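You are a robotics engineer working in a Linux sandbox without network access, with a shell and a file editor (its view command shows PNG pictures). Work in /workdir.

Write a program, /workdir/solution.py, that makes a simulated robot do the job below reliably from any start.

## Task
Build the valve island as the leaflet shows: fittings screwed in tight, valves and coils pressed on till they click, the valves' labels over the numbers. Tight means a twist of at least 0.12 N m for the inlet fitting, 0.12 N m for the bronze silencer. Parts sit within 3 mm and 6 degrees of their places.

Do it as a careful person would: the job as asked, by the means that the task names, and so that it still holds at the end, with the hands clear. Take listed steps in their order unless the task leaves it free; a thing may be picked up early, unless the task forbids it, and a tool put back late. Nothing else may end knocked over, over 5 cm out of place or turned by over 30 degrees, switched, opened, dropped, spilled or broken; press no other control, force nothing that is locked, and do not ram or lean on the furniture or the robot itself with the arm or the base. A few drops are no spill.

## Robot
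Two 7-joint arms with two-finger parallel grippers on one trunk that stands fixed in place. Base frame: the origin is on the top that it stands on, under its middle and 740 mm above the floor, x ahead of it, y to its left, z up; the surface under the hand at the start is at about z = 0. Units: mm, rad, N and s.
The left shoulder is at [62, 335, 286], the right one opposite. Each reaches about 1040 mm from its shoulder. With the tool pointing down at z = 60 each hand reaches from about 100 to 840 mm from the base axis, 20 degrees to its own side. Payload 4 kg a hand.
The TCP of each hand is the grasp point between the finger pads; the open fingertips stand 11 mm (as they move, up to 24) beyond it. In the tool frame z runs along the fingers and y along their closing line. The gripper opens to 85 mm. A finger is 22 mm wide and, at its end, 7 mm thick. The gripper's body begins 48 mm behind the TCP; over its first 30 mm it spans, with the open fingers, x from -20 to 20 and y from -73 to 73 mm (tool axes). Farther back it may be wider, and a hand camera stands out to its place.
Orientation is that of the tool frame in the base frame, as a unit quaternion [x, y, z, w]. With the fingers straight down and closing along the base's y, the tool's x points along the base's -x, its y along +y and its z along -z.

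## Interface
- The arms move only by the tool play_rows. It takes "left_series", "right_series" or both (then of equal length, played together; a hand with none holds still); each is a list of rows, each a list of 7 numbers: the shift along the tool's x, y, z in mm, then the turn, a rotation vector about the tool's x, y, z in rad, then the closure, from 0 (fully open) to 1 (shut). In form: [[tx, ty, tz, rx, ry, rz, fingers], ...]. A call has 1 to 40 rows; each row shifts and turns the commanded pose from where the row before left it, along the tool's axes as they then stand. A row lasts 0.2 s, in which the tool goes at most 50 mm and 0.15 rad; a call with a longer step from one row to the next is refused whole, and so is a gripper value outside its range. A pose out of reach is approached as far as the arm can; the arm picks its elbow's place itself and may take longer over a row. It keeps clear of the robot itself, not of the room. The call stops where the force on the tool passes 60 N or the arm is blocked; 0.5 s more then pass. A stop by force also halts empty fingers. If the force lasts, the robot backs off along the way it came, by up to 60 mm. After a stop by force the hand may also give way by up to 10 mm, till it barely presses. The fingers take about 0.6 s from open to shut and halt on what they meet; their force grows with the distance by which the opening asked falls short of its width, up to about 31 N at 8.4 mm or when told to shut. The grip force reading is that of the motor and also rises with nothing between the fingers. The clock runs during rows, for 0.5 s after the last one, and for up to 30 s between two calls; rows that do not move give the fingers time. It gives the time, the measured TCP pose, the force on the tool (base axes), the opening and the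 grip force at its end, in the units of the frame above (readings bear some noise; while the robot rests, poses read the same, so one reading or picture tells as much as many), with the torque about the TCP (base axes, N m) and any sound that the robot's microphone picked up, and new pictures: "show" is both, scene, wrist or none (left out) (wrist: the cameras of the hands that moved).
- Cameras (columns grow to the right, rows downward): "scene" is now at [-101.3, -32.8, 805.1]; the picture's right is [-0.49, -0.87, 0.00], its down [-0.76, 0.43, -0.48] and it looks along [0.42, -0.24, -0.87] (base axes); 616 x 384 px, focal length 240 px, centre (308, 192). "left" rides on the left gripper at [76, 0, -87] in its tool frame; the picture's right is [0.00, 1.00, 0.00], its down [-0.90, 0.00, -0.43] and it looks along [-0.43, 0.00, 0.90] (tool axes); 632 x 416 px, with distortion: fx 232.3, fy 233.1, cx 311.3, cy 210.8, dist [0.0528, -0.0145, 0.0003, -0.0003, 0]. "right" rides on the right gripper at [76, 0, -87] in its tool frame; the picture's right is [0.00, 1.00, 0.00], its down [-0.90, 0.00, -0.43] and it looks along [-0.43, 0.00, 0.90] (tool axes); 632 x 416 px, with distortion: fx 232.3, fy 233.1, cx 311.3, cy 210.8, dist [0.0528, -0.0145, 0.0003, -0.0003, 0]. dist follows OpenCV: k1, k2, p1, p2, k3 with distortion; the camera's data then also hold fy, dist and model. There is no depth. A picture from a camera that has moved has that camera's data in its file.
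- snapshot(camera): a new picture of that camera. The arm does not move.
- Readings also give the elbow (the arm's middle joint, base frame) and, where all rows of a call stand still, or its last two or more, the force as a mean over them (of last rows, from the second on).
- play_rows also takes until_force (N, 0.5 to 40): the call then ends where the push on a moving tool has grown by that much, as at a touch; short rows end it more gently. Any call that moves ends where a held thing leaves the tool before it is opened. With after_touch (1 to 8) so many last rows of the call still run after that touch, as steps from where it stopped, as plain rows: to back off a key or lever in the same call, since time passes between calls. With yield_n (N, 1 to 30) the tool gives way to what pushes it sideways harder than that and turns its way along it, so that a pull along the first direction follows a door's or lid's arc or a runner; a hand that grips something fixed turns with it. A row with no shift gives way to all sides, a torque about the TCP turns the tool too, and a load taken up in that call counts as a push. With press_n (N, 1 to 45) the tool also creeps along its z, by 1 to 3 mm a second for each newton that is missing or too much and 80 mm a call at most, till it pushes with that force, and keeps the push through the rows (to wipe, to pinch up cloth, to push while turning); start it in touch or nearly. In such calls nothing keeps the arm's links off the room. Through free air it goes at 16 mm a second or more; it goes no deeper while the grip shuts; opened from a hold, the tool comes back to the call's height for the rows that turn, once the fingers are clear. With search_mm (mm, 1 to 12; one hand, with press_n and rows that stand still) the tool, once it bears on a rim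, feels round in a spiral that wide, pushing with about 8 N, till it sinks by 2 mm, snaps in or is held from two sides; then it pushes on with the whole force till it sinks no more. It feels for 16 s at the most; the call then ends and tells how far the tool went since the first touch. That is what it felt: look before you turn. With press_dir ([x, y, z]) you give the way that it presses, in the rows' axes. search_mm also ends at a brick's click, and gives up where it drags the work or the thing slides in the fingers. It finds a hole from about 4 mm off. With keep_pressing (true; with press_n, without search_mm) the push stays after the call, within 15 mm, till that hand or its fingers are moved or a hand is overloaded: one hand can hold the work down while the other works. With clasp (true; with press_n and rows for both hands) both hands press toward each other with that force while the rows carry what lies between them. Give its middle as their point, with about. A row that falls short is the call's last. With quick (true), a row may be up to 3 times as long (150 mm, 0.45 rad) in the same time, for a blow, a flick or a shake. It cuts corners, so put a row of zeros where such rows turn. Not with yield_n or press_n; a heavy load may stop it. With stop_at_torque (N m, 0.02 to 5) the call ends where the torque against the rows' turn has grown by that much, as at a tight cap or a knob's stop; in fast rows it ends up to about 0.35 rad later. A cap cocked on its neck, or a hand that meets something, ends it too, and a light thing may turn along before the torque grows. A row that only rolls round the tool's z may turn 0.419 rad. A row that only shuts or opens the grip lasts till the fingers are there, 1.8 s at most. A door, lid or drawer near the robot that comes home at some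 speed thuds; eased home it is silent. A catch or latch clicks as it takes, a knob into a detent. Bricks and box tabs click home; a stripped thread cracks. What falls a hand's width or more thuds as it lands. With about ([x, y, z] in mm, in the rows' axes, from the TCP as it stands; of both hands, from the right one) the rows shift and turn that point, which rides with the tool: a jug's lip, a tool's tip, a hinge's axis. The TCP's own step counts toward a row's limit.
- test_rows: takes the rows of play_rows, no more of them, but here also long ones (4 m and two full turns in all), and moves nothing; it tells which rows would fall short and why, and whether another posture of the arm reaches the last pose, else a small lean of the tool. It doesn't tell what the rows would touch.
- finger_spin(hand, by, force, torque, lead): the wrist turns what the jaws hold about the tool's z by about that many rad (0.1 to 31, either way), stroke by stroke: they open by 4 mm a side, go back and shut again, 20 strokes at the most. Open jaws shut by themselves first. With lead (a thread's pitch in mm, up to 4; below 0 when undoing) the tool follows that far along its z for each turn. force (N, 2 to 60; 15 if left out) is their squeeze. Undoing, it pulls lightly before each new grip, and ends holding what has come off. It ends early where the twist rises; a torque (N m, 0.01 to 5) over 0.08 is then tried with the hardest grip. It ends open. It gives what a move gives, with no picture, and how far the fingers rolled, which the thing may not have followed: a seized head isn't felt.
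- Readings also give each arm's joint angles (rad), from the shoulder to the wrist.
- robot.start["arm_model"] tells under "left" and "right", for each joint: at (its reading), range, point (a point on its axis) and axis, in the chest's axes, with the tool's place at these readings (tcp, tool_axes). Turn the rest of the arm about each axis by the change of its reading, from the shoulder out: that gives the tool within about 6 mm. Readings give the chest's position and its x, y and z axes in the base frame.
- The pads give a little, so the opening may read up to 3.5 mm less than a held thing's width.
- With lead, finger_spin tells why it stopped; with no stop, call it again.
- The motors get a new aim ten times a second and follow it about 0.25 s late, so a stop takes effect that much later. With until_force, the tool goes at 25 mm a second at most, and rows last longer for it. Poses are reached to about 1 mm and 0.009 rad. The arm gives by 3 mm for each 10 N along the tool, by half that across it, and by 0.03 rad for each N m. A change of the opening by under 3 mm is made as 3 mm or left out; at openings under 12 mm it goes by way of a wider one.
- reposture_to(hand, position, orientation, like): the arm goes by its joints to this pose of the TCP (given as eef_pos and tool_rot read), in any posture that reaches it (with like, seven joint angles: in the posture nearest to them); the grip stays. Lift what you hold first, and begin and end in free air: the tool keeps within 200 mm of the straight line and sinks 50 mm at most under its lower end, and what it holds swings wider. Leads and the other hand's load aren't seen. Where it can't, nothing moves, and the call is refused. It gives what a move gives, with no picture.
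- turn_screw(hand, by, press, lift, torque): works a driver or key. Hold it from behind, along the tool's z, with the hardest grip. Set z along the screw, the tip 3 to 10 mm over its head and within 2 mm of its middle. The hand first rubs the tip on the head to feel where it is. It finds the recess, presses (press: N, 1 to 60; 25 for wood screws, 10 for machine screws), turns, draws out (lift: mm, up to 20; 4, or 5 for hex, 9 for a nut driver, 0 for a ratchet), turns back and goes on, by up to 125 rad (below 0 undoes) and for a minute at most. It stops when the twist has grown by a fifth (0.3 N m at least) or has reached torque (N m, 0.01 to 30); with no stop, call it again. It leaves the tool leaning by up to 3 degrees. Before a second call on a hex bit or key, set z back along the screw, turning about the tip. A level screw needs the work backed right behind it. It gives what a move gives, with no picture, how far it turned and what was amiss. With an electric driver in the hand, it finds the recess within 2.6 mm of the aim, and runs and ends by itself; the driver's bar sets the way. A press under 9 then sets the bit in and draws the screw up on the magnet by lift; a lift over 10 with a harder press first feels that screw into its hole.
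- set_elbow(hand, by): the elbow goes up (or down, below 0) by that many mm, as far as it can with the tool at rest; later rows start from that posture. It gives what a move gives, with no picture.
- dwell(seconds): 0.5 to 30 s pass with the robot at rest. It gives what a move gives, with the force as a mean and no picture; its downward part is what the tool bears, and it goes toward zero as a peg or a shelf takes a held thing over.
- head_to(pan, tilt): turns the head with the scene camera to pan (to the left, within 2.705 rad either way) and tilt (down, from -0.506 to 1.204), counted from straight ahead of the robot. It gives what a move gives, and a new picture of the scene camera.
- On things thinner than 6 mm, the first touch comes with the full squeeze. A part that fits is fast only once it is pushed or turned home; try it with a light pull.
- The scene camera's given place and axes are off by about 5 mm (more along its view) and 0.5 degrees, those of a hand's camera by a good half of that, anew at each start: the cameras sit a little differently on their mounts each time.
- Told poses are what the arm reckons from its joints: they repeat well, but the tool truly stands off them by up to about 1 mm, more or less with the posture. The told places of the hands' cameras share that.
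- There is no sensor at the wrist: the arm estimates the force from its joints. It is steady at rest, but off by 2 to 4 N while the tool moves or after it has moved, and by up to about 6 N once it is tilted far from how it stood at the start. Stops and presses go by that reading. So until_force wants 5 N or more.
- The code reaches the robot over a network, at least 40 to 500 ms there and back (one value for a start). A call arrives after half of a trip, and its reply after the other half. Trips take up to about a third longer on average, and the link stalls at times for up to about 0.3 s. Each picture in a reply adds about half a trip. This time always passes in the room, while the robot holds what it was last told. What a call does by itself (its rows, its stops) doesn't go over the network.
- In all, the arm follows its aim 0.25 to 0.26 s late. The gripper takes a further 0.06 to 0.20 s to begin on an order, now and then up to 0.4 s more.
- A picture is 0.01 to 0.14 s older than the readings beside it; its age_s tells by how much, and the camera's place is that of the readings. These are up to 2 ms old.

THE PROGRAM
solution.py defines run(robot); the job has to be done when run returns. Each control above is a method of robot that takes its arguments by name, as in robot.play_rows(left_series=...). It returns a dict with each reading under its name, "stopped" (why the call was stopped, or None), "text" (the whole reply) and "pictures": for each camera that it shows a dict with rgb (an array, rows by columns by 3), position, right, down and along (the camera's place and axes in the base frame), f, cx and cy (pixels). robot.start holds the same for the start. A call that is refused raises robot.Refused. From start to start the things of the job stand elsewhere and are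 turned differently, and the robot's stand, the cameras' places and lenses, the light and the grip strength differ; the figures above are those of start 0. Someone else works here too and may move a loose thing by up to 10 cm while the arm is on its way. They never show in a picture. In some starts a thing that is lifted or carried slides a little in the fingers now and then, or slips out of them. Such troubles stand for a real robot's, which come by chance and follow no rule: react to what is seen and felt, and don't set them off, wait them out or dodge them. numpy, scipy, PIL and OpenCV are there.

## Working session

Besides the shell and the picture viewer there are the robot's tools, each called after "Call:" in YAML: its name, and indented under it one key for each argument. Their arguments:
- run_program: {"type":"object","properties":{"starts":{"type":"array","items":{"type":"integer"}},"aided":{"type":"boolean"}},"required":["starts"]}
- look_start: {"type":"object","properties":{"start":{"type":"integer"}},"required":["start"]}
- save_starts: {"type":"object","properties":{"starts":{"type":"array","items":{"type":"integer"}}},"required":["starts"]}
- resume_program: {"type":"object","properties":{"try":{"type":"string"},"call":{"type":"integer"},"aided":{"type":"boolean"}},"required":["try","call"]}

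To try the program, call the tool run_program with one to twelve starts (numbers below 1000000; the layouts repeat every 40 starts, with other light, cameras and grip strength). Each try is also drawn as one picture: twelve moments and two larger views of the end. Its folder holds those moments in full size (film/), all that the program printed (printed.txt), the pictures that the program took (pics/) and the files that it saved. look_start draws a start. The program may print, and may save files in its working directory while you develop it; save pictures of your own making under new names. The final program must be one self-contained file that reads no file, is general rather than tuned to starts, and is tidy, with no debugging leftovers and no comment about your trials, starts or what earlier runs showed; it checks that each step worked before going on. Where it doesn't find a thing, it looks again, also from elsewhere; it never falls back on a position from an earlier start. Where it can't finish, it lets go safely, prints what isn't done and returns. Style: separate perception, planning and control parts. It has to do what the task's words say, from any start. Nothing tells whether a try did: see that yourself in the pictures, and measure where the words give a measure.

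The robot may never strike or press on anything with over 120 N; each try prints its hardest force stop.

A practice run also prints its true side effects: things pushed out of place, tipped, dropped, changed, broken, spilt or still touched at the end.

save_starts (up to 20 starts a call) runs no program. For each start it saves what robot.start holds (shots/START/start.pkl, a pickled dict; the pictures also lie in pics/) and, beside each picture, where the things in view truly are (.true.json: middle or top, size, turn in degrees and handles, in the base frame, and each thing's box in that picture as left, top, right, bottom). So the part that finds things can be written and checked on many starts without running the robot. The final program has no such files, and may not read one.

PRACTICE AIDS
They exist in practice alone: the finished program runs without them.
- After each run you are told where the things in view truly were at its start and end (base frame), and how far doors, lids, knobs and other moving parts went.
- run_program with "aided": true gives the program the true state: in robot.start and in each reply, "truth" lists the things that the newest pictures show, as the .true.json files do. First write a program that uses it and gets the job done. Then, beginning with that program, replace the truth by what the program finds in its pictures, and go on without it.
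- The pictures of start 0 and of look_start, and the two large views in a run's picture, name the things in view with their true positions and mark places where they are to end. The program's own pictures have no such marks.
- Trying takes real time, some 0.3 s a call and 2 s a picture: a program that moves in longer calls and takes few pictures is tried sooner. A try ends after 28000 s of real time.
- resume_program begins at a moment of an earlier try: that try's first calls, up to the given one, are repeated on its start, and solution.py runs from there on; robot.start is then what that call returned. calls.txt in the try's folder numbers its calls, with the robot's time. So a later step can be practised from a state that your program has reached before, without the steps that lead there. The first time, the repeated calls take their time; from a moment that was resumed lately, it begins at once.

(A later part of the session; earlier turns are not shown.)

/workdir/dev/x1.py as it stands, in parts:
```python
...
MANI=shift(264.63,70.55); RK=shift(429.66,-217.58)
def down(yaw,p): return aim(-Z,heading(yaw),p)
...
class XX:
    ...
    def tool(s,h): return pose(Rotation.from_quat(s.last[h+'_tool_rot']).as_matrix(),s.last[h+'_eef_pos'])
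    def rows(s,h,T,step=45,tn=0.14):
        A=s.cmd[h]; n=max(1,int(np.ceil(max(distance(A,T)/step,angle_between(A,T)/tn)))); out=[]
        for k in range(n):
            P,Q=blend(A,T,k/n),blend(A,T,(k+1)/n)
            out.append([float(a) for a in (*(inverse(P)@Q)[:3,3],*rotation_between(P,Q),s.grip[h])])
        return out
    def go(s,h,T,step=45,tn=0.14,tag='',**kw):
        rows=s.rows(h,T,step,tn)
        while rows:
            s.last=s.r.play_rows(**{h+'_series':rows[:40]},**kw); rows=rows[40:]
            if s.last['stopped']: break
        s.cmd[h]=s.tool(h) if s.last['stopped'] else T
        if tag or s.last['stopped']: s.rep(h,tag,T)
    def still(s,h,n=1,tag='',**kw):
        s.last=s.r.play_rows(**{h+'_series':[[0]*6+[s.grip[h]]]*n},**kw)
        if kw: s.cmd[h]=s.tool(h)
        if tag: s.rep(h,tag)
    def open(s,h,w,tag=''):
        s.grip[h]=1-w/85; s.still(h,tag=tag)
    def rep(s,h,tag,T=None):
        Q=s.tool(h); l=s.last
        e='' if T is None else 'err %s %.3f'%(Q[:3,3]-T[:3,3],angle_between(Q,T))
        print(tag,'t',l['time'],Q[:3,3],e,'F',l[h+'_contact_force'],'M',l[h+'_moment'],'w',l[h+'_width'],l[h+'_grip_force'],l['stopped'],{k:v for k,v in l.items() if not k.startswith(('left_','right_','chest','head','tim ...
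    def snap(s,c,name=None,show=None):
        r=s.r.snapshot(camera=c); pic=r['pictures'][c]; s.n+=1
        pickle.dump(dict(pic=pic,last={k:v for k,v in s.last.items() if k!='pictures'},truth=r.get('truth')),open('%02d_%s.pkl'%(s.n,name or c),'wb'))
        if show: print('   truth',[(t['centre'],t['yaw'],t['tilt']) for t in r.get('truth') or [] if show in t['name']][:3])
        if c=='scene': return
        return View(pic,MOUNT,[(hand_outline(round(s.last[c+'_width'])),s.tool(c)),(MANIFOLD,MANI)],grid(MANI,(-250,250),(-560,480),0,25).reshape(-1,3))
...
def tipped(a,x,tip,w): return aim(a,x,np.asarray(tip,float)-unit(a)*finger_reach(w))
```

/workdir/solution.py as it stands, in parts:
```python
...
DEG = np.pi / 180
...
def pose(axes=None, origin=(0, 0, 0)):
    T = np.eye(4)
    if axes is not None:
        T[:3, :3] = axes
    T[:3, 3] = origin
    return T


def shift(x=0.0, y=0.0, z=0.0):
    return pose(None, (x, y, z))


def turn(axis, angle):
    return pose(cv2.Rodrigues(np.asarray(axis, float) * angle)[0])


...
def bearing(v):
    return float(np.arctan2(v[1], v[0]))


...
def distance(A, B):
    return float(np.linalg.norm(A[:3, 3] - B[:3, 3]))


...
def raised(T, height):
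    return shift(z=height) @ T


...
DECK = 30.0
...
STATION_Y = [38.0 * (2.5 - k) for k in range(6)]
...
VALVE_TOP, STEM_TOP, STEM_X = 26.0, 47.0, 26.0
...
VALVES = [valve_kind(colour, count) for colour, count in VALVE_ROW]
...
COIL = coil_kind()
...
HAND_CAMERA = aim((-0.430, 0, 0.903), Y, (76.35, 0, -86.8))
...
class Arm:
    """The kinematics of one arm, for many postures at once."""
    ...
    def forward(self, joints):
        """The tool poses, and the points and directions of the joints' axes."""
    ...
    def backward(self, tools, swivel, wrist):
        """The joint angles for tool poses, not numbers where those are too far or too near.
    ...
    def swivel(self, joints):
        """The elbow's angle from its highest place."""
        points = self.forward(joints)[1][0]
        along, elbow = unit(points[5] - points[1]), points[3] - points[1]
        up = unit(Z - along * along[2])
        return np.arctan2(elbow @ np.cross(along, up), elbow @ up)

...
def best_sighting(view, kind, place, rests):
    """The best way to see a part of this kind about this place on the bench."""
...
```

```bash
cd /workdir; cut -c1-260 runs/008_start3/printed.txt | head -75
```

```text
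a 3.9 [-0.01  0.36 -0.62  1.51  0.21  1.33  2.51] sw 0.26  []
rep 20.7 [ 0.27  0.24  0.35  1.62 -0.09  1.3  -3.04] sw -0.10  []
    want [ 0.    0.23  0.    1.61  0.    1.29 -3.14] err [0.4 0.  0.1]
time: 20.7
left_eef_pos: [149.1, 649.3, 329.9]
left_tool_rot: [0.0, 1.0, 0.0, 0.0]
left_contact_force: [0.5, -0.4, -0.6]
left_moment: [0.17, 0.19, -0.03]
left_width: 85.1
left_grip_force: 0.0
left_joint angles: [0.522, -0.202, 1.644, 1.756, 0.204, 1.374, -2.059]
left_elbow: [-2.0, 380.1, 699.1]
right_eef_pos: [460.4, -330.1, 300.1]
right_tool_rot: [-0.001, 1.0, 0.002, -0.002]
right_contact_force: [0.1, -1.1, -0.2]
right_moment: [0.22, 0.12, -0.01]
right_width: 85.1
right_grip_force: 0.0
right_joint angles: [0.271, 0.239, 0.354, 1.618, -0.087, 1.304, -3.042]
right_elbow: [160.1, -307.9, 694.1]
chest position: [0.0, -0.1, 285.9]
chest axes: [[1.0, 0.0, 0.0], [0.0, 1.0, 0.0], [0.0, 0.0, 1.0]]
head pan, tilt: [-0.019, 1.087]
0,500,300 22.0 [ 0.18  0.47  0.32  1.27 -0.14  1.42 -3.02] sw -0.16  []
0,300,300 25.8 [ 1.63  0.16  1.85  1.91 -0.16  1.28 -2.87] sw -0.26  []
30,400,300 27.6 [ 1.44  0.48  1.4   1.64 -0.47  1.44 -2.61] sw -0.64  []
50,400,200 29.1 [ 1.7   0.56  1.24  1.85 -0.58  1.15 -2.53] sw -0.62  []
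0,400,200 31.5 [ 0.85  0.61  1.32  1.85 -0.64  1.2  -2.46] sw -0.70  []
-40,400,300 33.5 [ 0.24  0.54  1.5   1.64 -0.55  1.48 -2.53] sw -0.74  []
0,400,300 35.6 [ 0.94  0.53  1.48  1.64 -0.52  1.46 -2.56] sw -0.72  []
yaw 38.5 [ 0.75  0.33  1.03  1.64 -0.29  1.34 -1.31] sw -0.36  []
yaw back 41.3 [ 0.94  0.52  1.48  1.64 -0.52  1.46 -2.56] sw -0.72  []
rep 57.1 [-0.81  0.5  -1.25  1.59  0.48  1.41  2.65] sw 0.61  []
    want [-0.86  0.47 -1.29  1.61  0.46  1.41  2.66] err [ 0.1  0.3 -0.2]
still 58.8 [-0.81  0.5  -1.25  1.59  0.48  1.41  2.65] sw 0.61  []
down 60.0 [-0.74  0.6  -1.14  1.79  0.6   1.15  2.54] sw 0.63  []
up 61.3 [-0.82  0.5  -1.26  1.59  0.49  1.41  2.65] sw 0.62  []
rep 77.4 [ 0.89  0.43  1.3   1.64 -0.41  1.4  -2.68] sw -0.55  []
    want [ 0.86  0.47  1.29  1.61 -0.46  1.41 -2.66] err [ 0.3  0.3 -0.3]
down 78.7 [ 0.81  0.55  1.21  1.84 -0.56  1.15 -2.55] sw -0.60  []
up 79.9 [ 0.9   0.43  1.31  1.64 -0.42  1.4  -2.67] sw -0.56  []
rep 84.0 [ 0.01  0.23  0.02  1.61 -0.01  1.29 -1.93] sw 0.00  []
    want [ 0.    0.23  0.    1.61 -0.    1.29 -1.94] err [-0.1  0.1  0. ]
repunwind 86.9 [-0.02  0.24 -0.02  1.61  0.01  1.3  -1.25] sw 0.01  []
    want [ 0.    0.23  0.    1.61 -0.    1.29 -1.24] err [-0.2  0.3 -0.4]
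rep 97.4 [ 0.84  0.35 -0.04  1.45  0.02  1.34  2.13] sw 0.03  []
    want [0.87 0.35 0.   1.45 0.   1.34 2.14] err [-0.15  0.28  0.3 ]
repwide 103.1 [-1.04  0.35  0.01  1.45 -0.    1.34  2.15] sw 0.01  []
    want [-1.05  0.35 -0.    1.45  0.    1.34  2.14] err [-0.2   0.01  0.1 ]
repwide 108.8 [ 0.85  0.35 -0.03  1.45  0.01  1.34  2.14] sw 0.02  []
    want [0.87 0.35 0.   1.45 0.   1.34 2.14] err [ 0.05  0.08 -0.2 ]
rep 111.0 [ 0.34  0.28 -0.01  1.72  0.    1.15  2.14] sw 0.01  []
    want [ 0.35  0.28 -0.    1.73  0.    1.14  2.14] err [ 0.42 -0.11  0.3 ]
tilt 113.2 [-0.07  0.77 -0.1   1.29 -0.45  1.82  2.52] sw 0.09  []
tilt 116.5 [1.28 0.34 0.37 2.13 0.98 1.   0.87] sw -0.12  []
back 118.6 [ 0.39  0.27  0.06  1.73 -0.02  1.14  2.16] sw -0.01  []
tilt 120.7 [0.62 0.88 0.14 1.05 0.25 2.04 2.02] sw -0.09  []
back 122.7 [ 0.38  0.28  0.04  1.72 -0.01  1.15  2.15] sw -0.01  []
repflip 133.8 [ 0.14  0.29 -0.26  1.72 -3.06 -1.15 -1.08] sw 0.10  []
    want [ 0.35  0.28 -0.    1.73 -3.14 -1.14 -1.  ] err [ 0.32 -0.21 -0.1 ]
repflip back 147.2 [ 0.3   0.28 -0.04  1.72  0.01  1.14  2.14] sw 0.02  []
    want [ 0.35  0.28 -0.    1.73  0.    1.14  2.14] err [-0.18 -0.31 -0.2 ]
```

```bash
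cd /workdir; cat > dev/e4.py <<'E'
def run(robot):
    import time,os
    t0=time.time()
    x=XX(robot)
    for i in range(6):
        x.go('left',raised(x.cmd['left'],40),step=2); x.go('left',raised(x.cmd['left'],-40),step=2)
    t1=time.time()
    for i in range(5): robot.snapshot(camera='left')
    print(round(t0%10000),round(t1%10000),round(time.time()%10000),x.last['time'],os.getpid())
E
cat dev/p[0-3]*.py dev/x1.py dev/e4.py > solution.py
```

```text
(no output)
```

Call:
run_program:
  starts: [0,1,2,3,4,5]
  aided: true

```text
start 0: the program ran to its end; ended at 60 s after 17 calls; force stops 0; side effects: none; picture: runs/009_start0/film.png
truly, at the start (base frame, mm): red valve middle [501.0, -64.0, 10.0], turned -147.0 degrees; white valve middle [145.0, 79.0, 10.0], turned -86.0 degrees; blue valve middle [165.0, -275.0, 10.0], turned 119.0 degrees; yellow valve middle [362.0, -161.0, 10.0], turned -89.0 degrees; green valve middle [280.0, 12.0, 10.0], turned -117.0 degrees; orange valve middle [110.0, -154.0, 10.0], turned -80.0 degrees; solenoid coil middle [64.0, -415.0, 11.0], turned -166.0 degrees; solenoid coil middle [450.0, -368.0, 11.0], turned -94.0 degrees; solenoid coil middle [146.0, -565.0, 11.0], turned -175.0 degrees; solenoid coil middle [314.0, -587.0, 11.0], turned 12.0 degrees; solenoid coil middle [553.0, -752.0, 11.0], turned -2.0 degrees; solenoid coil middle [433.0, -424.0, 11.0], turned -157.0 degrees; solenoid coil middle [523.0, -666.0, 11.0], turned 146.0 degrees; solenoid coil middle [413.0, -322.0, 11.0], turned 65.0 degrees; solenoid coil middle [167.0, -444.0, 11.0], turned 163.0 degrees; inlet fitting middle [462.0, -486.0, 12.0], turned 109.0 degrees
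truly, at the end (base frame, mm): red valve middle [501.0, -64.0, 10.0], turned -147.0 degrees; white valve middle [145.0, 79.0, 10.0], turned -86.0 degrees; blue valve middle [165.0, -275.0, 10.0], turned 119.0 degrees; yellow valve middle [362.0, -161.0, 10.0], turned -89.0 degrees; green valve middle [280.0, 12.0, 10.0], turned -117.0 degrees; orange valve middle [110.0, -154.0, 10.0], turned -80.0 degrees; solenoid coil middle [64.0, -415.0, 11.0], turned -166.0 degrees; solenoid coil middle [450.0, -368.0, 11.0], turned -94.0 degrees; solenoid coil middle [146.0, -565.0, 11.0], turned -175.0 degrees; solenoid coil middle [314.0, -587.0, 11.0], turned 12.0 degrees; solenoid coil middle [553.0, -752.0, 11.0], turned -2.0 degrees; solenoid coil middle [433.0, -424.0, 11.0], turned -157.0 degrees; solenoid coil middle [523.0, -666.0, 11.0], turned 146.0 degrees; solenoid coil middle [413.0, -322.0, 11.0], turned 65.0 degrees; solenoid coil middle [167.0, -444.0, 11.0], turned 163.0 degrees; inlet fitting middle [462.0, -486.0, 12.0], turned 109.0 degrees
52 98 102 57.5 2011

start 1: the program ran to its end; ended at 58 s after 17 calls; force stops 0; side effects: none; picture: runs/009_start1/film.png
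truly, at the start (base frame, mm): red valve middle [319.0, 300.0, 10.0], turned -143.0 degrees; white valve middle [169.0, 385.0, 10.0], turned 111.0 degrees; blue valve middle [158.0, 158.0, 24.0], turned 0.0 degrees; yellow valve middle [399.0, 56.0, 10.0], turned 102.0 degrees; green valve middle [395.0, 389.0, 10.0], turned 7.0 degrees; orange valve middle [498.0, 404.0, 10.0], turned -64.0 degrees; solenoid coil middle [-19.0, -211.0, 11.0], turned -104.0 degrees; solenoid coil middle [219.0, -384.0, 11.0], turned 66.0 degrees; solenoid coil middle [205.0, -214.0, 11.0], turned -16.0 degrees; solenoid coil middle [280.0, -248.0, 11.0], turned 145.0 degrees; solenoid coil middle [146.0, -59.0, 11.0], turned 177.0 degrees; solenoid coil middle [307.0, -297.0, 11.0], turned -74.0 degrees; solenoid coil middle [278.0, -81.0, 11.0], turned 128.0 degrees; solenoid coil middle [274.0, -19.0, 11.0], turned 123.0 degrees; solenoid coil middle [315.0, -168.0, 11.0], turned 152.0 degrees; inlet fitting middle [390.0, -22.0, 12.0], turned -41.0 degrees
truly, at the end (base frame, mm): red valve middle [319.0, 300.0, 10.0], turned -143.0 degrees; white valve middle [169.0, 385.0, 10.0], turned 111.0 degrees; blue valve middle [158.0, 158.0, 24.0], turned 0.0 degrees; yellow valve middle [399.0, 56.0, 10.0], turned 102.0 degrees; green valve middle [395.0, 389.0, 10.0], turned 7.0 degrees; orange valve middle [498.0, 404.0, 10.0], turned -64.0 degrees; solenoid coil middle [-19.0, -211.0, 11.0], turned -104.0 degrees; solenoid coil middle [219.0, -384.0, 11.0], turned 66.0 degrees; solenoid coil middle [205.0, -214.0, 11.0], turned -16.0 degrees; solenoid coil middle [280.0, -248.0, 11.0], turned 145.0 degrees; solenoid coil middle [146.0, -59.0, 11.0], turned 177.0 degrees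; solenoid coil middle [307.0, -297.0, 11.0], turned -74.0 degrees; solenoid coil middle [278.0, -81.0, 11.0], turned 128.0 degrees; solenoid coil middle [274.0, -19.0, 11.0], turned 123.0 degrees; solenoid coil middle [315.0, -168.0, 11.0], turned 152.0 degrees; inlet fitting middle [390.0, -22.0, 12.0], turned -41.0 degrees
84 128 132 56.4 2035

start 2: the program ran to its end; ended at 61 s after 17 calls; force stops 0; side effects: none; picture: runs/009_start2/film.png
truly, at the start (base frame, mm): red valve middle [362.0, 125.0, 10.0], turned 76.0 degrees; white valve middle [259.0, 302.0, 10.0], turned 31.0 degrees; blue valve middle [116.0, 163.0, 10.0], turned -143.0 degrees; yellow valve middle [437.0, -82.0, 10.0], turned 128.0 degrees; green valve middle [113.0, 20.0, 10.0], turned -115.0 degrees; orange valve middle [444.0, 343.0, 10.0], turned 109.0 degrees; solenoid coil middle [334.0, 22.0, 11.0], turned 132.0 degrees; solenoid coil middle [355.0, -427.0, 11.0], turned 22.0 degrees; solenoid coil middle [125.0, -86.0, 11.0], turned -147.0 degrees; solenoid coil middle [437.0, 25.0, 11.0], turned -41.0 degrees; solenoid coil middle [171.0, -88.0, 11.0], turned -62.0 degrees; solenoid coil middle [526.0, -331.0, 11.0], turned -1.0 degrees; solenoid coil middle [192.0, -37.0, 11.0], turned 72.0 degrees; solenoid coil middle [260.0, -252.0, 11.0], turned -168.0 degrees; solenoid coil middle [368.0, -217.0, 11.0], turned -68.0 degrees; inlet fitting middle [214.0, -317.0, 12.0], turned -62.0 degrees
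truly, at the end (base frame, mm): red valve middle [362.0, 125.0, 10.0], turned 76.0 degrees; white valve middle [259.0, 302.0, 10.0], turned 31.0 degrees; blue valve middle [116.0, 163.0, 10.0], turned -143.0 degrees; yellow valve middle [437.0, -82.0, 10.0], turned 128.0 degrees; green valve middle [113.0, 20.0, 10.0], turned -115.0 degrees; orange valve middle [444.0, 343.0, 10.0], turned 109.0 degrees; solenoid coil middle [334.0, 22.0, 11.0], turned 132.0 degrees; solenoid coil middle [355.0, -427.0, 11.0], turned 22.0 degrees; solenoid coil middle [125.0, -86.0, 11.0], turned -147.0 degrees; solenoid coil middle [437.0, 25.0, 11.0], turned -41.0 degrees; solenoid coil middle [171.0, -88.0, 11.0], turned -62.0 degrees; solenoid coil middle [526.0, -331.0, 11.0], turned -1.0 degrees; solenoid coil middle [192.0, -37.0, 11.0], turned 72.0 degrees; solenoid coil middle [260.0, -252.0, 11.0], turned -168.0 degrees; solenoid coil middle [368.0, -217.0, 11.0], turned -68.0 degrees; inlet fitting middle [214.0, -317.0, 12.0], turned -62.0 degrees
79 124 129 58.3 2027

start 3: the program ran to its end; ended at 57 s after 17 calls; force stops 0; side effects: none; picture: runs/009_start3/film.png
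truly, at the start (base frame, mm): red valve middle [170.0, 275.0, 10.0], turned -142.0 degrees; white valve middle [444.0, 177.0, 10.0], turned -142.0 degrees; blue valve middle [355.0, 438.0, 10.0], turned 133.0 degrees; yellow valve middle [260.0, 289.0, 10.0], turned 109.0 degrees; green valve middle [448.0, 311.0, 10.0], turned -140.0 degrees; orange valve middle [229.0, 396.0, 10.0], turned 103.0 degrees; solenoid coil middle [455.0, -41.0, 11.0], turned -129.0 degrees; solenoid coil middle [580.0, -183.0, 11.0], turned -111.0 degrees; solenoid coil middle [382.0, -112.0, 11.0], turned 68.0 degrees; solenoid coil middle [421.0, 47.0, 11.0], turned -172.0 degrees; solenoid coil middle [210.0, -249.0, 11.0], turned -119.0 degrees; solenoid coil middle [181.0, 43.0, 11.0], turned -74.0 degrees; solenoid coil middle [355.0, 192.0, 11.0], turned -132.0 degrees; solenoid coil middle [116.0, 13.0, 11.0], turned 64.0 degrees; solenoid coil middle [337.0, -1.0, 11.0], turned -99.0 degrees; inlet fitting middle [192.0, -159.0, 12.0], turned 143.0 degrees
truly, at the end (base frame, mm): red valve middle [170.0, 275.0, 10.0], turned -142.0 degrees; white valve middle [444.0, 177.0, 10.0], turned -142.0 degrees; blue valve middle [355.0, 438.0, 10.0], turned 133.0 degrees; yellow valve middle [260.0, 289.0, 10.0], turned 109.0 degrees; green valve middle [448.0, 311.0, 10.0], turned -140.0 degrees; orange valve middle [229.0, 396.0, 10.0], turned 103.0 degrees; solenoid coil middle [455.0, -41.0, 11.0], turned -129.0 degrees; solenoid coil middle [580.0, -183.0, 11.0], turned -111.0 degrees; solenoid coil middle [382.0, -112.0, 11.0], turned 68.0 degrees; solenoid coil middle [421.0, 47.0, 11.0], turned -172.0 degrees; solenoid coil middle [210.0, -249.0, 11.0], turned -119.0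 degrees; solenoid coil middle [181.0, 43.0, 11.0], turned -74.0 degrees; solenoid coil middle [355.0, 192.0, 11.0], turned -132.0 degrees; solenoid coil middle [116.0, 13.0, 11.0], turned 64.0 degrees; solenoid coil middle [337.0, -1.0, 11.0], turned -99.0 degrees; inlet fitting middle [192.0, -159.0, 12.0], turned 143.0 degrees
49 86 90 55.9 1995

start 4: the program ran to its end; ended at 57 s after 17 calls; force stops 0; side effects: none; picture: runs/009_start4/film.png
truly, at the start (base frame, mm): red valve middle [273.0, 244.0, 24.0], turned -178.0 degrees; white valve middle [84.0, 217.0, 10.0], turned -107.0 degrees; blue valve middle [364.0, 223.0, 10.0], turned 138.0 degrees; yellow valve middle [221.0, 394.0, 10.0], turned -147.0 degrees; green valve middle [266.0, 547.0, 10.0], turned -15.0 degrees; orange valve middle [497.0, 434.0, 10.0], turned -127.0 degrees; solenoid coil middle [229.0, -256.0, 11.0], turned 177.0 degrees; solenoid coil middle [328.0, 83.0, 11.0], turned 133.0 degrees; solenoid coil middle [137.0, -90.0, 11.0], turned 131.0 degrees; solenoid coil middle [142.0, 94.0, 11.0], turned -85.0 degrees; solenoid coil middle [289.0, -299.0, 11.0], turned -177.0 degrees; solenoid coil middle [413.0, 112.0, 11.0], turned 143.0 degrees; solenoid coil middle [258.0, -34.0, 11.0], turned -20.0 degrees; solenoid coil middle [30.0, -164.0, 11.0], turned 157.0 degrees; solenoid coil middle [555.0, -99.0, 11.0], turned 95.0 degrees; inlet fitting middle [-33.0, 89.0, 12.0], turned -9.0 degrees
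truly, at the end (base frame, mm): red valve middle [273.0, 244.0, 24.0], turned -178.0 degrees; white valve middle [84.0, 217.0, 10.0], turned -107.0 degrees; blue valve middle [364.0, 223.0, 10.0], turned 138.0 degrees; yellow valve middle [221.0, 394.0, 10.0], turned -147.0 degrees; green valve middle [266.0, 547.0, 10.0], turned -15.0 degrees; orange valve middle [497.0, 434.0, 10.0], turned -127.0 degrees; solenoid coil middle [229.0, -256.0, 11.0], turned 177.0 degrees; solenoid coil middle [328.0, 83.0, 11.0], turned 133.0 degrees; solenoid coil middle [137.0, -90.0, 11.0], turned 131.0 degrees; solenoid coil middle [142.0, 94.0, 11.0], turned -85.0 degrees; solenoid coil middle [289.0, -299.0, 11.0], turned -177.0 degrees; solenoid coil middle [413.0, 112.0, 11.0], turned 143.0 degrees; solenoid coil middle [258.0, -34.0, 11.0], turned -20.0 degrees; solenoid coil middle [30.0, -164.0, 11.0], turned 157.0 degrees; solenoid coil middle [555.0, -99.0, 11.0], turned 95.0 degrees; inlet fitting middle [-33.0, 89.0, 12.0], turned -9.0 degrees
56 104 108 56.0 2019

start 5: the program ran to its end; ended at 58 s after 17 calls; force stops 0; side effects: none; picture: runs/009_start5/film.png
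truly, at the start (base frame, mm): red valve middle [375.0, 294.0, 10.0], turned -76.0 degrees; white valve middle [107.0, 104.0, 10.0], turned -131.0 degrees; blue valve middle [214.0, 478.0, 10.0], turned 38.0 degrees; yellow valve middle [445.0, 52.0, 10.0], turned -132.0 degrees; green valve middle [215.0, 319.0, 10.0], turned -99.0 degrees; orange valve middle [496.0, 352.0, 10.0], turned -39.0 degrees; solenoid coil middle [148.0, -133.0, 11.0], turned 178.0 degrees; solenoid coil middle [180.0, -373.0, 11.0], turned 41.0 degrees; solenoid coil middle [146.0, -290.0, 11.0], turned 167.0 degrees; solenoid coil middle [307.0, -119.0, 11.0], turned 11.0 degrees; solenoid coil middle [342.0, -176.0, 11.0], turned 40.0 degrees; solenoid coil middle [605.0, -207.0, 11.0], turned -137.0 degrees; solenoid coil middle [179.0, -213.0, 11.0], turned 19.0 degrees; solenoid coil middle [451.0, -24.0, 11.0], turned -90.0 degrees; solenoid coil middle [308.0, -264.0, 11.0], turned -123.0 degrees; inlet fitting middle [247.0, -202.0, 12.0], turned -106.0 degrees
truly, at the end (base frame, mm): red valve middle [375.0, 294.0, 10.0], turned -76.0 degrees; white valve middle [107.0, 104.0, 10.0], turned -131.0 degrees; blue valve middle [214.0, 478.0, 10.0], turned 38.0 degrees; yellow valve middle [445.0, 52.0, 10.0], turned -132.0 degrees; green valve middle [215.0, 319.0, 10.0], turned -99.0 degrees; orange valve middle [496.0, 352.0, 10.0], turned -39.0 degrees; solenoid coil middle [148.0, -133.0, 11.0], turned 178.0 degrees; solenoid coil middle [180.0, -373.0, 11.0], turned 41.0 degrees; solenoid coil middle [146.0, -290.0, 11.0], turned 167.0 degrees; solenoid coil middle [307.0, -119.0, 11.0], turned 11.0 degrees; solenoid coil middle [342.0, -176.0, 11.0], turned 40.0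 degrees; solenoid coil middle [605.0, -207.0, 11.0], turned -137.0 degrees; solenoid coil middle [179.0, -213.0, 11.0], turned 19.0 degrees; solenoid coil middle [451.0, -24.0, 11.0], turned -90.0 degrees; solenoid coil middle [308.0, -264.0, 11.0], turned -123.0 degrees; inlet fitting middle [247.0, -202.0, 12.0], turned -106.0 degrees
51 92 96 56.5 2003
```

```bash
cd /workdir; tail -qn1 runs/009*/printed.txt runs/01*/printed.txt
```

```text
52 98 102 57.5 2011
84 128 132 56.4 2035
79 124 129 58.3 2027
49 86 90 55.9 1995
56 104 108 56.0 2019
51 92 96 56.5 2003tail: cannot open 'runs/01*/printed.txt' for reading: No such file or directory
```

```bash
cd /workdir; cat >> dev/x1.py <<'E'
def fly(x,h,T,tag=''):
    arm=Arm(x.r.start['arm_model'][h],shift(*x.r.start['chest position'])); q0=np.array(x.last[h+'_joint angles'])
    sw=np.array([0,.3,-.3,.6,-.6]); Q=arm.backward(np.tile(T,(5,1,1)),sw,1)
    m=np.minimum(Q-arm.limits[:,0],arm.limits[:,1]-Q).min(1); k=np.nanargmax(np.minimum(m,.45)-.2*abs(sw)); q=Q[k]
    if m[k]<.1: print('TIGHT',q)
    if abs(arm.swivel(q0)-sw[k])<0.25:
        P=arm.forward(q0+np.linspace(0,1,9)[1:-1,None]*(q-q0))[0]; rows=[]
        for W in list(P)+[T]: rows+=x.rows(h,W); x.cmd[h]=W
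        while rows: x.last=x.r.play_rows(**{h+'_series':rows[:40]}); rows=rows[40:]
    else:
        x.last=x.r.reposture_to(hand=h,position=T[:3,3].tolist(),orientation=Rotation.from_matrix(T[:3,:3]).as_quat().tolist(),like=q.tolist()); x.cmd[h]=T
    if tag or distance(x.tool(h),T)>2: x.rep(h,tag,T); print('  dq',np.array(x.last[h+'_joint angles'])-q)
def look(x,h,p,yaw,dist=150,name=None):
    T=down(yaw,(0,0,0)); C=T@HAND_CAMERA
    fly(x,h,shift(*(np.array(p,float)-C[:3,2]*dist-C[:3,3]))@T); return x.snap(h,name)
E
sed -i "s/'chest','head','time'/'right joints','left joints','chest','head','time'/" dev/x1.py
cat > dev/e2.py <<'E'
def run(robot):
    x=XX(robot); h='right'
    x.go('left',down(np.pi,[350,550,330]))
    fly(x,h,down(np.pi,[440,100,200]))
    v=look(x,h,(444,177,10),np.pi,200)
    k=VALVES[1]; s=best_sighting(v,k,(444,177,10),k.rests); V=s.pose; print(s.rest,s.paint,s.edge,V[:3,3],bearing(V[:3,0])/DEG,bearing(V[:3,2])/DEG)
    up=np.sign(V[2,1])*Y; al=35*DEG
    a=-up*np.cos(al)-Z*np.sin(al); c=Z*np.cos(al)-up*np.sin(al)
    G=tipped(a,c,X*STEM_X+up*(-8.5+11*np.sin(al))+Z*(27.5+11*np.cos(al)),8)
    x.open(h,24)
    fly(x,h,raised(V@G,90),'fly'); x.go(h,raised(V@G,40)); x.snap(h,'hover')
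    x.go(h,V@G,step=10,until_force=8,tag='down'); x.snap(h,'at')
    x.open(h,0,'shut'); x.snap(h,'shut','white')
    x.go(h,raised(V@G,60),step=20,tag='lift'); x.snap(h,'lift','white')
    U=shift(430,180,0)@turn(Z,0 if up[1]<0 else np.pi)
    fly(x,h,raised(U@G,60),tag='turned'); x.snap(h,'turned','white'); x.snap('scene')
    x.go(h,raised(U@G,8),step=20); x.go(h,raised(U@G,-3),step=3,until_force=6,tag='set'); x.snap(h,'set','white')
    x.open(h,24,'open'); x.go(h,raised(x.cmd[h],60),step=20); x.snap(h,'left','white')
    v=look(x,h,(430,180,20),np.pi,190,'stood')
    s=best_sighting(v,k,(430,180,10),k.rests); V=s.pose; print(s.rest,s.paint,s.edge,V[:3,3],bearing(V[:3,0])/DEG)
    G=tipped(-Z,-X*np.sign(V[0,0]),(-6,0,12),20)
    x.open(h,40)
    fly(x,h,raised(V@G,50)); x.go(h,V@G,step=10,until_force=8,tag='down'); x.open(h,0,'shut'); x.snap(h,'crown','white')
    x.go(h,raised(V@G,80),step=20,tag='lift'); x.snap(h,'crownlift','white')
    S=MANI@shift(0,STATION_Y[1],DECK)
    fly(x,h,raised(S@G,50)); x.go(h,raised(S@G,12),step=20,tag='over'); x.snap(h,'over','white')
    x.go(h,raised(S@G,-1),step=2,until_force=6,tag='touch'); x.snap(h,'touch','white')
    x.still(h,3,'press',press_n=30,search_mm=3); x.snap(h,'pressed','white')
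    x.open(h,34,'open'); x.go(h,raised(x.cmd[h],60),step=20); x.snap(h,'done','white')
    # coil
    v=look(x,h,(421,47,11),np.pi,170,'coil'); s=best_sighting(v,COIL,(421,47,11),['upright']); C=shift(*s.pose[:3,3]); print(C[:3,3],s.paint,s.edge)
    G=tipped(-Z,-Y,(0,0,6),21); x.open(h,40)
    fly(x,h,raised(C@G,50)); x.go(h,C@G,step=10,until_force=8,tag='down'); x.open(h,0,'shut'); x.snap(h,'coilgrip')
    x.go(h,raised(C@G,100),step=20,tag='lift'); x.snap(h,'coillift')
    S=S@shift(STEM_X,0,VALVE_TOP)
    fly(x,h,raised(S@G,40)); x.go(h,raised(S@G,26),step=20,tag='over'); x.snap(h,'over','coil')
    x.go(h,raised(S@G,-1),step=2,until_force=6,tag='touch'); x.snap(h,'touch','coil')
    x.still(h,3,'press',press_n=25,search_mm=3); x.snap(h,'pressed','coil')
    x.open(h,34,'open'); x.go(h,raised(x.cmd[h],60),step=20); x.snap(h,'done','coil')
E
cat dev/p[0-3]*.py dev/x1.py dev/e2.py > solution.py
```

```text
(no output)
```

Call:
run_program:
  starts: [3]
  aided: true

```text
start 3: the program crashed; ended at 24 s after 15 calls; force stops 0; side effects: air white is still touched; picture: runs/010_start3/film.png
truly, at the start (base frame, mm): red valve middle [170.0, 275.0, 10.0], turned -142.0 degrees; white valve middle [444.0, 177.0, 10.0], turned -142.0 degrees; blue valve middle [355.0, 438.0, 10.0], turned 133.0 degrees; yellow valve middle [260.0, 289.0, 10.0], turned 109.0 degrees; green valve middle [448.0, 311.0, 10.0], turned -140.0 degrees; orange valve middle [229.0, 396.0, 10.0], turned 103.0 degrees; solenoid coil middle [455.0, -41.0, 11.0], turned -129.0 degrees; solenoid coil middle [580.0, -183.0, 11.0], turned -111.0 degrees; solenoid coil middle [382.0, -112.0, 11.0], turned 68.0 degrees; solenoid coil middle [421.0, 47.0, 11.0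], turned -172.0 degrees; solenoid coil middle [210.0, -249.0, 11.0], turned -119.0 degrees; solenoid coil middle [181.0, 43.0, 11.0], turned -74.0 degrees; solenoid coil middle [355.0, 192.0, 11.0], turned -132.0 degrees; solenoid coil middle [116.0, 13.0, 11.0], turned 64.0 degrees; solenoid coil middle [337.0, -1.0, 11.0], turned -99.0 degrees; inlet fitting middle [192.0, -159.0, 12.0], turned 143.0 degrees
truly, at the end (base frame, mm): red valve middle [170.0, 275.0, 10.0], turned -142.0 degrees; white valve middle [444.0, 178.0, 70.0], turned 142.0 degrees; blue valve middle [355.0, 438.0, 10.0], turned 133.0 degrees; yellow valve middle [260.0, 289.0, 10.0], turned 109.0 degrees; green valve middle [448.0, 311.0, 10.0], turned -140.0 degrees; orange valve middle [229.0, 396.0, 10.0], turned 103.0 degrees; solenoid coil middle [455.0, -41.0, 11.0], turned -129.0 degrees; solenoid coil middle [580.0, -183.0, 11.0], turned -111.0 degrees; solenoid coil middle [382.0, -112.0, 11.0], turned 68.0 degrees; solenoid coil middle [421.0, 47.0, 11.0], turned -172.0 degrees; solenoid coil middle [210.0, -249.0, 11.0], turned -119.0 degrees; solenoid coil middle [181.0, 43.0, 11.0], turned -74.0 degrees; solenoid coil middle [355.0, 192.0, 11.0], turned -132.0 degrees; solenoid coil middle [116.0, 13.0, 11.0], turned 64.0 degrees; solenoid coil middle [337.0, -1.0, 11.0], turned -99.0 degrees; inlet fitting middle [192.0, -159.0, 12.0], turned 143.0 degrees
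right 0.9708544120391166 0.6401112465000544 [432.6 198.2  10. ] -149.93003244813934 -59.930032448139364
fly t 16.4 [435.1 141.9 118.2] err [-0.3  0.5  0.3] 0.002 F [-1.5, -2.8, 0.6] M [0.23, -0.1, -0.09] w 23.7 0.0 None {}
  dq [ 0.3  0.   0.5  0.  -0.3  0.2  0.2]
down t 19.9 [435.2 140.8  27. ] err [-0.2 -0.6 -0.9] 0.003 F [-2.2, -1.5, 1.2] M [-0.02, -0.22, -0.03] w 23.7 0.0 None {}
shut t 21.4 [435.1 140.9  27.7]  F [-1.8, -1.7, 1.5] M [0.04, -0.16, -0.05] w 8.9 37.9 None {}
   truth [([444.0, 178.0, 10.0], 164.0, 90)]
lift t 23.1 [434.9 141.5  87.5] err [-0.5  0.1 -0.4] 0.007 F [-2.7, -2.5, 0.4] M [0.17, -0.35, -0.29] w 8.9 37.6 None {}
   truth [([444.0, 178.0, 70.0], 144.0, 90)]
Traceback (most recent call last):
  File "solution.py", line 778, in run
    fly(x,h,raised(U@G,60),tag='turned'); x.snap(h,'turned','white'); x.snap('scene')
    ~~~^^^^^^^^^^^^^^^^^^^^^^^^^^^^^^^^^
  File "solution.py", line 758, in fly
    x.last=x.r.reposture_to(hand=h,position=T[:3,3].tolist(),orientation=Rotation.from_matrix(T[:3,:3]).as_quat().tolist(),like=q.tolist()); x.cmd[h]=T
           ~~~~~~~~~~~~~~~~^^^^^^^^^^^^^^^^^^^^^^^^^^^^^^^^^^^^^^^^^^^^^^^^^^^^^^^^^^^^^^^^^^^^^^^^^^^^^^^^^^^^^^^^^^^^^^^^^^^^^^^^^^^^^^^^
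Refused: it found no way there; nothing moved
```

```bash
cd /workdir; cut -c1-420 runs/010_start3/printed.txt | head -40
```

```text
right 0.9708544120391166 0.6401112465000544 [432.6 198.2  10. ] -149.93003244813934 -59.930032448139364
fly t 16.4 [435.1 141.9 118.2] err [-0.3  0.5  0.3] 0.002 F [-1.5, -2.8, 0.6] M [0.23, -0.1, -0.09] w 23.7 0.0 None {}
  dq [ 0.3  0.   0.5  0.  -0.3  0.2  0.2]
down t 19.9 [435.2 140.8  27. ] err [-0.2 -0.6 -0.9] 0.003 F [-2.2, -1.5, 1.2] M [-0.02, -0.22, -0.03] w 23.7 0.0 None {}
shut t 21.4 [435.1 140.9  27.7]  F [-1.8, -1.7, 1.5] M [0.04, -0.16, -0.05] w 8.9 37.9 None {}
   truth [([444.0, 178.0, 10.0], 164.0, 90)]
lift t 23.1 [434.9 141.5  87.5] err [-0.5  0.1 -0.4] 0.007 F [-2.7, -2.5, 0.4] M [0.17, -0.35, -0.29] w 8.9 37.6 None {}
   truth [([444.0, 178.0, 70.0], 144.0, 90)]
Traceback (most recent call last):
  File "solution.py", line 778, in run
    fly(x,h,raised(U@G,60),tag='turned'); x.snap(h,'turned','white'); x.snap('scene')
    ~~~^^^^^^^^^^^^^^^^^^^^^^^^^^^^^^^^^
  File "solution.py", line 758, in fly
    x.last=x.r.reposture_to(hand=h,position=T[:3,3].tolist(),orientation=Rotation.from_matrix(T[:3,:3]).as_quat().tolist(),like=q.tolist()); x.cmd[h]=T
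           ~~~~~~~~~~~~~~~~^^^^^^^^^^^^^^^^^^^^^^^^^^^^^^^^^^^^^^^^^^^^^^^^^^^^^^^^^^^^^^^^^^^^^^^^^^^^^^^^^^^^^^^^^^^^^^^^^^^^^^^^^^^^^^^^
Refused: it found no way there; nothing moved
```

```bash
cd /workdir; python3 - <<'E'
s=open('dev/e2.py').read()
s=s.replace("U=shift(430,180,0)@turn(Z,0 if up[1]<0 else np.pi)","U=shift(430,160,0)@turn(Z,(0 if up[1]<0 else np.pi)-0.3); print(U@G)")
s=s.replace("(430,180,","(430,160,")
open('dev/e2.py','w').write(s)
s=open('dev/x1.py').read()
s=s.replace("if abs(arm.swivel(q0)-sw[k])<0.25:","print('fly',q0,q)\n    if abs(arm.swivel(q0)-sw[k])<0.7:")
open('dev/x1.py','w').write(s)
E
cat dev/p[0-3]*.py dev/x1.py dev/e2.py > solution.py
```

```text
(no output)
```

Call:
run_program:
  starts: [3]
  aided: true

```text
start 3: the program ran to its end; ended at 135 s after 61 calls; force stops 2, the hardest at 66 N; side effects: none; picture: runs/011_start3/film.png
truly, at the start (base frame, mm): red valve middle [170.0, 275.0, 10.0], turned -142.0 degrees; white valve middle [444.0, 177.0, 10.0], turned -142.0 degrees; blue valve middle [355.0, 438.0, 10.0], turned 133.0 degrees; yellow valve middle [260.0, 289.0, 10.0], turned 109.0 degrees; green valve middle [448.0, 311.0, 10.0], turned -140.0 degrees; orange valve middle [229.0, 396.0, 10.0], turned 103.0 degrees; solenoid coil middle [455.0, -41.0, 11.0], turned -129.0 degrees; solenoid coil middle [580.0, -183.0, 11.0], turned -111.0 degrees; solenoid coil middle [382.0, -112.0, 11.0], turned 68.0 degrees; solenoid coil middle [421.0, 47.0, 11.0], turned -172.0 degrees; solenoid coil middle [210.0, -249.0, 11.0], turned -119.0 degrees; solenoid coil middle [181.0, 43.0, 11.0], turned -74.0 degrees; solenoid coil middle [355.0, 192.0, 11.0], turned -132.0 degrees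; solenoid coil middle [116.0, 13.0, 11.0], turned 64.0 degrees; solenoid coil middle [337.0, -1.0, 11.0], turned -99.0 degrees; inlet fitting middle [192.0, -159.0, 12.0], turned 143.0 degrees
truly, at the end (base frame, mm): red valve middle [170.0, 275.0, 10.0], turned -142.0 degrees; white valve middle [437.0, 210.0, 10.0], turned -18.0 degrees; blue valve middle [355.0, 438.0, 10.0], turned 133.0 degrees; yellow valve middle [260.0, 289.0, 10.0], turned 109.0 degrees; green valve middle [448.0, 311.0, 10.0], turned -140.0 degrees; orange valve middle [229.0, 396.0, 10.0], turned 103.0 degrees; solenoid coil middle [455.0, -41.0, 11.0], turned -129.0 degrees; solenoid coil middle [580.0, -183.0, 11.0], turned -111.0 degrees; solenoid coil middle [382.0, -112.0, 11.0], turned 68.0 degrees; solenoid coil middle [300.0, 127.0, 41.0], turned -175.0 degrees; solenoid coil middle [210.0, -249.0, 11.0], turned -119.0 degrees; solenoid coil middle [181.0, 43.0, 11.0], turned -74.0 degrees; solenoid coil middle [355.0, 192.0, 11.0], turned -132.0 degrees; solenoid coil middle [116.0, 13.0, 11.0], turned 64.0 degrees; solenoid coil middle [337.0, -1.0, 11.0], turned -99.0 degrees; inlet fitting middle [192.0, -159.0, 12.0], turned 143.0 degrees
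, 10.0], -18.0, 90)]
fly [ 1.1  0.7 -0.1  1.6  0.1  0.9 -1.2] [0.8 0.8 0.  1.5 0.  0.9 2.3]
 t 92.2 [425.1  45.9  73.4] err [ 0.8 -1.1 -4.3] 0.011 F [-2.5, -0.4, -2.3] M [0.02, -0.3, -0.03] w 34.0 0.0 None {'hardest press of base, trunk or arm so far': '52 N', 'stops so far': '3, the hardest at 66 N'}
  dq [-0.5  0.2 -0.9 -0.   0.8  0.2 -0.6]
[424.5  41.9   0. ] 0.93308980359612 0.8476262766444778
fly [ 0.3  1.  -0.9  1.5  0.8  1.1  1.7] [ 0.8  0.7  0.   1.5  0.   0.9 -2.4]
down t 108.8 [424.7  42.3  30.3] err [0.2 0.4 0. ] 0.004 F [-0.6, -1.5, 0.4] M [0.24, 0.06, 0.07] w 40.0 0.0 None {'hardest press of base, trunk or arm so far': '52 N', 'stops so far': '3, the hardest at 66 N'}
shut t 110.2 [424.6  42.2  30.2]  F [-0.3, -1.5, 0.5] M [0.26, 0.09, 0.07] w 21.8 37.1 None {'hardest press of base, trunk or arm so far': '52 N', 'stops so far': '3, the hardest at 66 N'}
lift t 112.1 [423.9  41.7 130.6] err [-0.6 -0.2  0.3] 0.004 F [-0.4, -0.3, -0.6] M [0.02, 0.01, -0.02] w 21.8 38.0 None {'hardest press of base, trunk or arm so far': '52 N', 'stops so far': '3, the hardest at 66 N'}
fly [ 0.8  0.7  0.   1.5 -0.   1.  -2.3] [ 1.4  0.7  0.5  1.5 -0.3  1.  -2.4]
over t 115.5 [290.4 128.  112.7] err [-0.2  0.5  0.4] 0.004 F [0.5, -0.8, -0.2] M [0.05, 0.19, 0.06] w 21.8 37.9 None {'hardest press of base, trunk or arm so far': '52 N', 'stops so far': '3, the hardest at 66 N'}
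   truth [([455.0, -41.0, 11.0], -129.0, 0), ([382.0, -112.0, 11.0], 68.0, 0), ([290.0, 127.0, 93.0], -175.0, 0)]
touch t 119.2 [290.8 127.8  86. ] err [0.2 0.2 0.7] 0.003 F [0.0, -0.9, -0.1] M [0.09, 0.1, 0.13] w 21.8 37.7 None {'hardest press of base, trunk or arm so far': '52 N', 'stops so far': '3, the hardest at 66 N'}
   truth [([455.0, -41.0, 11.0], -129.0, 0), ([382.0, -112.0, 11.0], 68.0, 0), ([291.0, 127.0, 67.0], -175.0, 0)]
press t 131.1 [299.5 127.2  60.1]  F [-1.4, 2.1, 8.4] M [0.08, -0.1, -0.05] w 21.8 37.7 None {'the right tool went since the first touch': [8.7, -0.3, -1.0], 'hardest press of base, trunk or arm so far': '52 N', 'stops so far': '3, the hardest at 66 N'}
   truth [([455.0, -41.0, 11.0], -129.0, 0), ([382.0, -112.0, 11.0], 68.0, 0), ([299.0, 127.0, 41.0], -175.0, 0)]
open t 132.8 [299.5 126.7  59.9]  F [-0.6, 0.8, 0.5] M [-0.05, 0.04, -0.05] w 33.7 0.1 None {'hardest press of base, trunk or arm so far': '52 N', 'stops so far': '3, the hardest at 66 N'}
   truth [([455.0, -41.0, 11.0], -129.0, 0), ([382.0, -112.0, 11.0], 68.0, 0), ([300.0, 127.0, 41.0], -175.0, 0)]
```

```bash
cd /workdir; cut -c1-380 runs/011_start3/printed.txt | tail -n +9 | head -42
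```

```text
   truth [([444.0, 178.0, 10.0], -78.0, 90)]
lift t 22.6 [434.8 141.   87.8] err [-0.4 -0.2 -0.1] 0.005 F [-1.7, -0.7, -1.6] M [0.11, -0.06, -0.18] w 8.9 37.6 None {}
   truth [([445.0, 177.0, 70.0], 71.0, 90)]
[[  0.2   1.    0.2 449.6]
 [  0.5  -0.3   0.8 135.3]
 [  0.8   0.   -0.6  50.6]
 [  0.    0.    0.    1. ]]
fly [ 0.7  0.9  0.1  1.4 -0.8  1.  -1.1] [ 0.9  0.8  0.4  2.1 -2.2  1.   2.6]
turned t 28.3 [449.  134.7 110.9] err [-0.6 -0.6  0.3] 0.008 F [-3.1, -2.1, 1.3] M [-0.05, 0.08, -0.22] w 0.0 2.7 None {}
  dq [-1.   0.4 -1.6 -0.   1.7 -1.5 -1. ]
   truth [([437.0, 209.0, 12.0], 149.0, 90)]
 t 29.3 [448.8 134.8 110.4] err [-0.8 -0.5 51.8] 0.009 F [-2.9, -1.8, 1.4] M [-0.11, 0.11, -0.2] w 0.0 30.4 stopped in row 1 (right hand): the held thing left the tool; the commanded pose is now the measured one {}
set t 34.1 [448.8 135.3  48.5] err [-0.8  0.   0.9] 0.002 F [-1.6, -3.3, 1.6] M [0.03, 0.18, 0.16] w 0.0 30.7 None {}
   truth [([437.0, 210.0, 10.0], -18.0, 90)]
open t 35.6 [448.7 135.3  48.7]  F [-1.6, -3.4, 1.7] M [0.01, 0.18, 0.17] w 24.1 0.0 None {}
   truth [([437.0, 210.0, 10.0], -18.0, 90)]
fly [-0.1  1.2 -1.2  2.  -0.5 -0.5  1.6] [ 0.9  0.9 -0.   1.1  0.   1.1  2.2]
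right 0.3581481438958736 0.1031007023251875 [464.2 177.3  10. ] 104.19913116472758
fly [ 0.9  0.9 -0.   1.1  0.   1.1  2.2] [ 1.4  1.4 -0.   1.7  2.   1.6 -1.5]
 t 51.0 [477.2 121.9  75.2] err [ 46.8 -40.7  15.2] 0.181 F [-0.8, -1.6, 1.2] M [-0.23, 0.34, 0.04] w 40.0 0.0 stopped in row 25 (right hand): the force on the tool passed its limit at 66 N (the readings are from after the stop); the commanded pose is now the measured one {'the right wrist leant on something, up to 85 N': '', 'hardest press of base, trunk or arm so far': '52 N'
  dq [ 0.3  0.1  0.6  0.  -0.4 -0.6  0. ]
down t 52.4 [476.9 120.8  76. ] err [ 46.5 -41.8  66. ] 0.174 F [-2.0, -2.1, -0.3] M [-0.2, 0.34, 0.05] w 40.0 0.0 stopped in row 2 (right hand): the arm was blocked; the commanded pose is now the measured one {'the right wrist leant on something, up to 55 N': '', 'hardest press of base, trunk or arm so far': '52 N', 'stops so far': '2, the hardest at 66 N'}
shut t 53.7 [477.  121.3  75.8]  F [-2.7, -2.3, -1.0] M [-0.21, 0.31, 0.05] w 0.0 30.0 None {'hardest press of base, trunk or arm so far': '52 N', 'stops so far': '2, the hardest at 66 N'}
   truth [([437.0, 210.0, 10.0], -18.0, 90)]
lift t 55.3 [473.9 126.7  85.5] err [ 43.5 -35.9  -4.5] 0.150 F [-1.9, -2.2, -0.3] M [-0.28, 0.41, 0.05] w 0.0 0.1 stopped in row 4 (right hand): the force on the tool passed its limit at 60 N (the readings are from after the stop); the commanded pose is now the measured one {'the right wrist leant on something, up to 9 N': '', 'hardest press of base, trunk or arm so far': '52 
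   truth [([437.0, 210.0, 10.0], -18.0, 90)]
fly [ 1.8  1.5  0.6  1.8  1.6  1.  -1.6] [ 1.2  0.6 -0.   1.6 -0.   0.9 -1.2]
over t 62.9 [258.9 127.6  78.2] err [ 0.3  0.  -0.1] 0.012 F [0.1, -0.8, -0.5] M [0.06, 0.08, -0.08] w 0.0 0.0 None {'hardest press of base, trunk or arm so far': '52 N', 'stops so far': '3, the hardest at 66 N'}
   truth [([437.0, 210.0, 10.0], -18.0, 90)]
touch t 65.2 [259.3 127.3  65.1] err [ 0.7 -0.2 -0.2] 0.012 F [-0.4, -0.2, 0.1] M [0.11, 0.04, 0.12] w 0.0 0.1 None {'hardest press of base, trunk or arm so far': '52 N', 'stops so far': '3, the hardest at 66 N'}
   truth [([437.0, 210.0, 10.0], -18.0, 90)]
press t 82.9 [258.8 127.3  60.6]  F [-0.2, 0.0, 5.4] M [0.1, 0.09, -0.02] w 0.0 30.5 None {'the right tool went since the first touch': [0.0, -0.5, 0.0], 'hardest press of base, trunk or arm so far': '52 N', 'stops so far': '3, the hardest at 66 N'}
   truth [([437.0, 210.0, 10.0], -18.0, 90)]
open t 85.3 [258.8 127.2  60.6]  F [-0.2, -1.1, -1.2] M [0.1, 0.1, -0.01] w 34.0 0.0 None {'hardest press of base, trunk or arm so far': '52 N', 'stops so far': '3, the hardest at 66 N'}
   truth [([437.0, 210.0, 10.0], -18.0, 90)]
fly [ 1.1  0.7 -0.1  1.6  0.1  0.9 -1.2] [0.8 0.8 0.  1.5 0.  0.9 2.3]
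 t 92.2 [425.1  45.9  73.4] err [ 0.8 -1.1 -4.3] 0.011 F [-2.5, -0.4, -2.3] M [0.02, -0.3, -0.03] w 34.0 0.0 None {'hardest press of base, trunk or arm so far': '52 N', 'stops so far': '3, the hardest at 66 N'}
  dq [-0.5  0.2 -0.9 -0.   0.8  0.2 -0.6]
[424.5  41.9   0. ] 0.93308980359612 0.8476262766444778
fly [ 0.3  1.  -0.9  1.5  0.8  1.1  1.7] [ 0.8  0.7  0.   1.5  0.   0.9 -2.4]
down t 108.8 [424.7  42.3  30.3] err [0.2 0.4 0. ] 0.004 F [-0.6, -1.5, 0.4] M [0.24, 0.06, 0.07] w 40.0 0.0 None {'hardest press of base, trunk or arm so far': '52 N', 'stops so far': '3, the hardest at 66 N'}
shut t 110.2 [424.6  42.2  30.2]  F [-0.3, -1.5, 0.5] M [0.26, 0.09, 0.07] w 21.8 37.1 None {'hardest press of base, trunk or arm so far': '52 N', 'stops so far': '3, the hardest at 66 N'}
```

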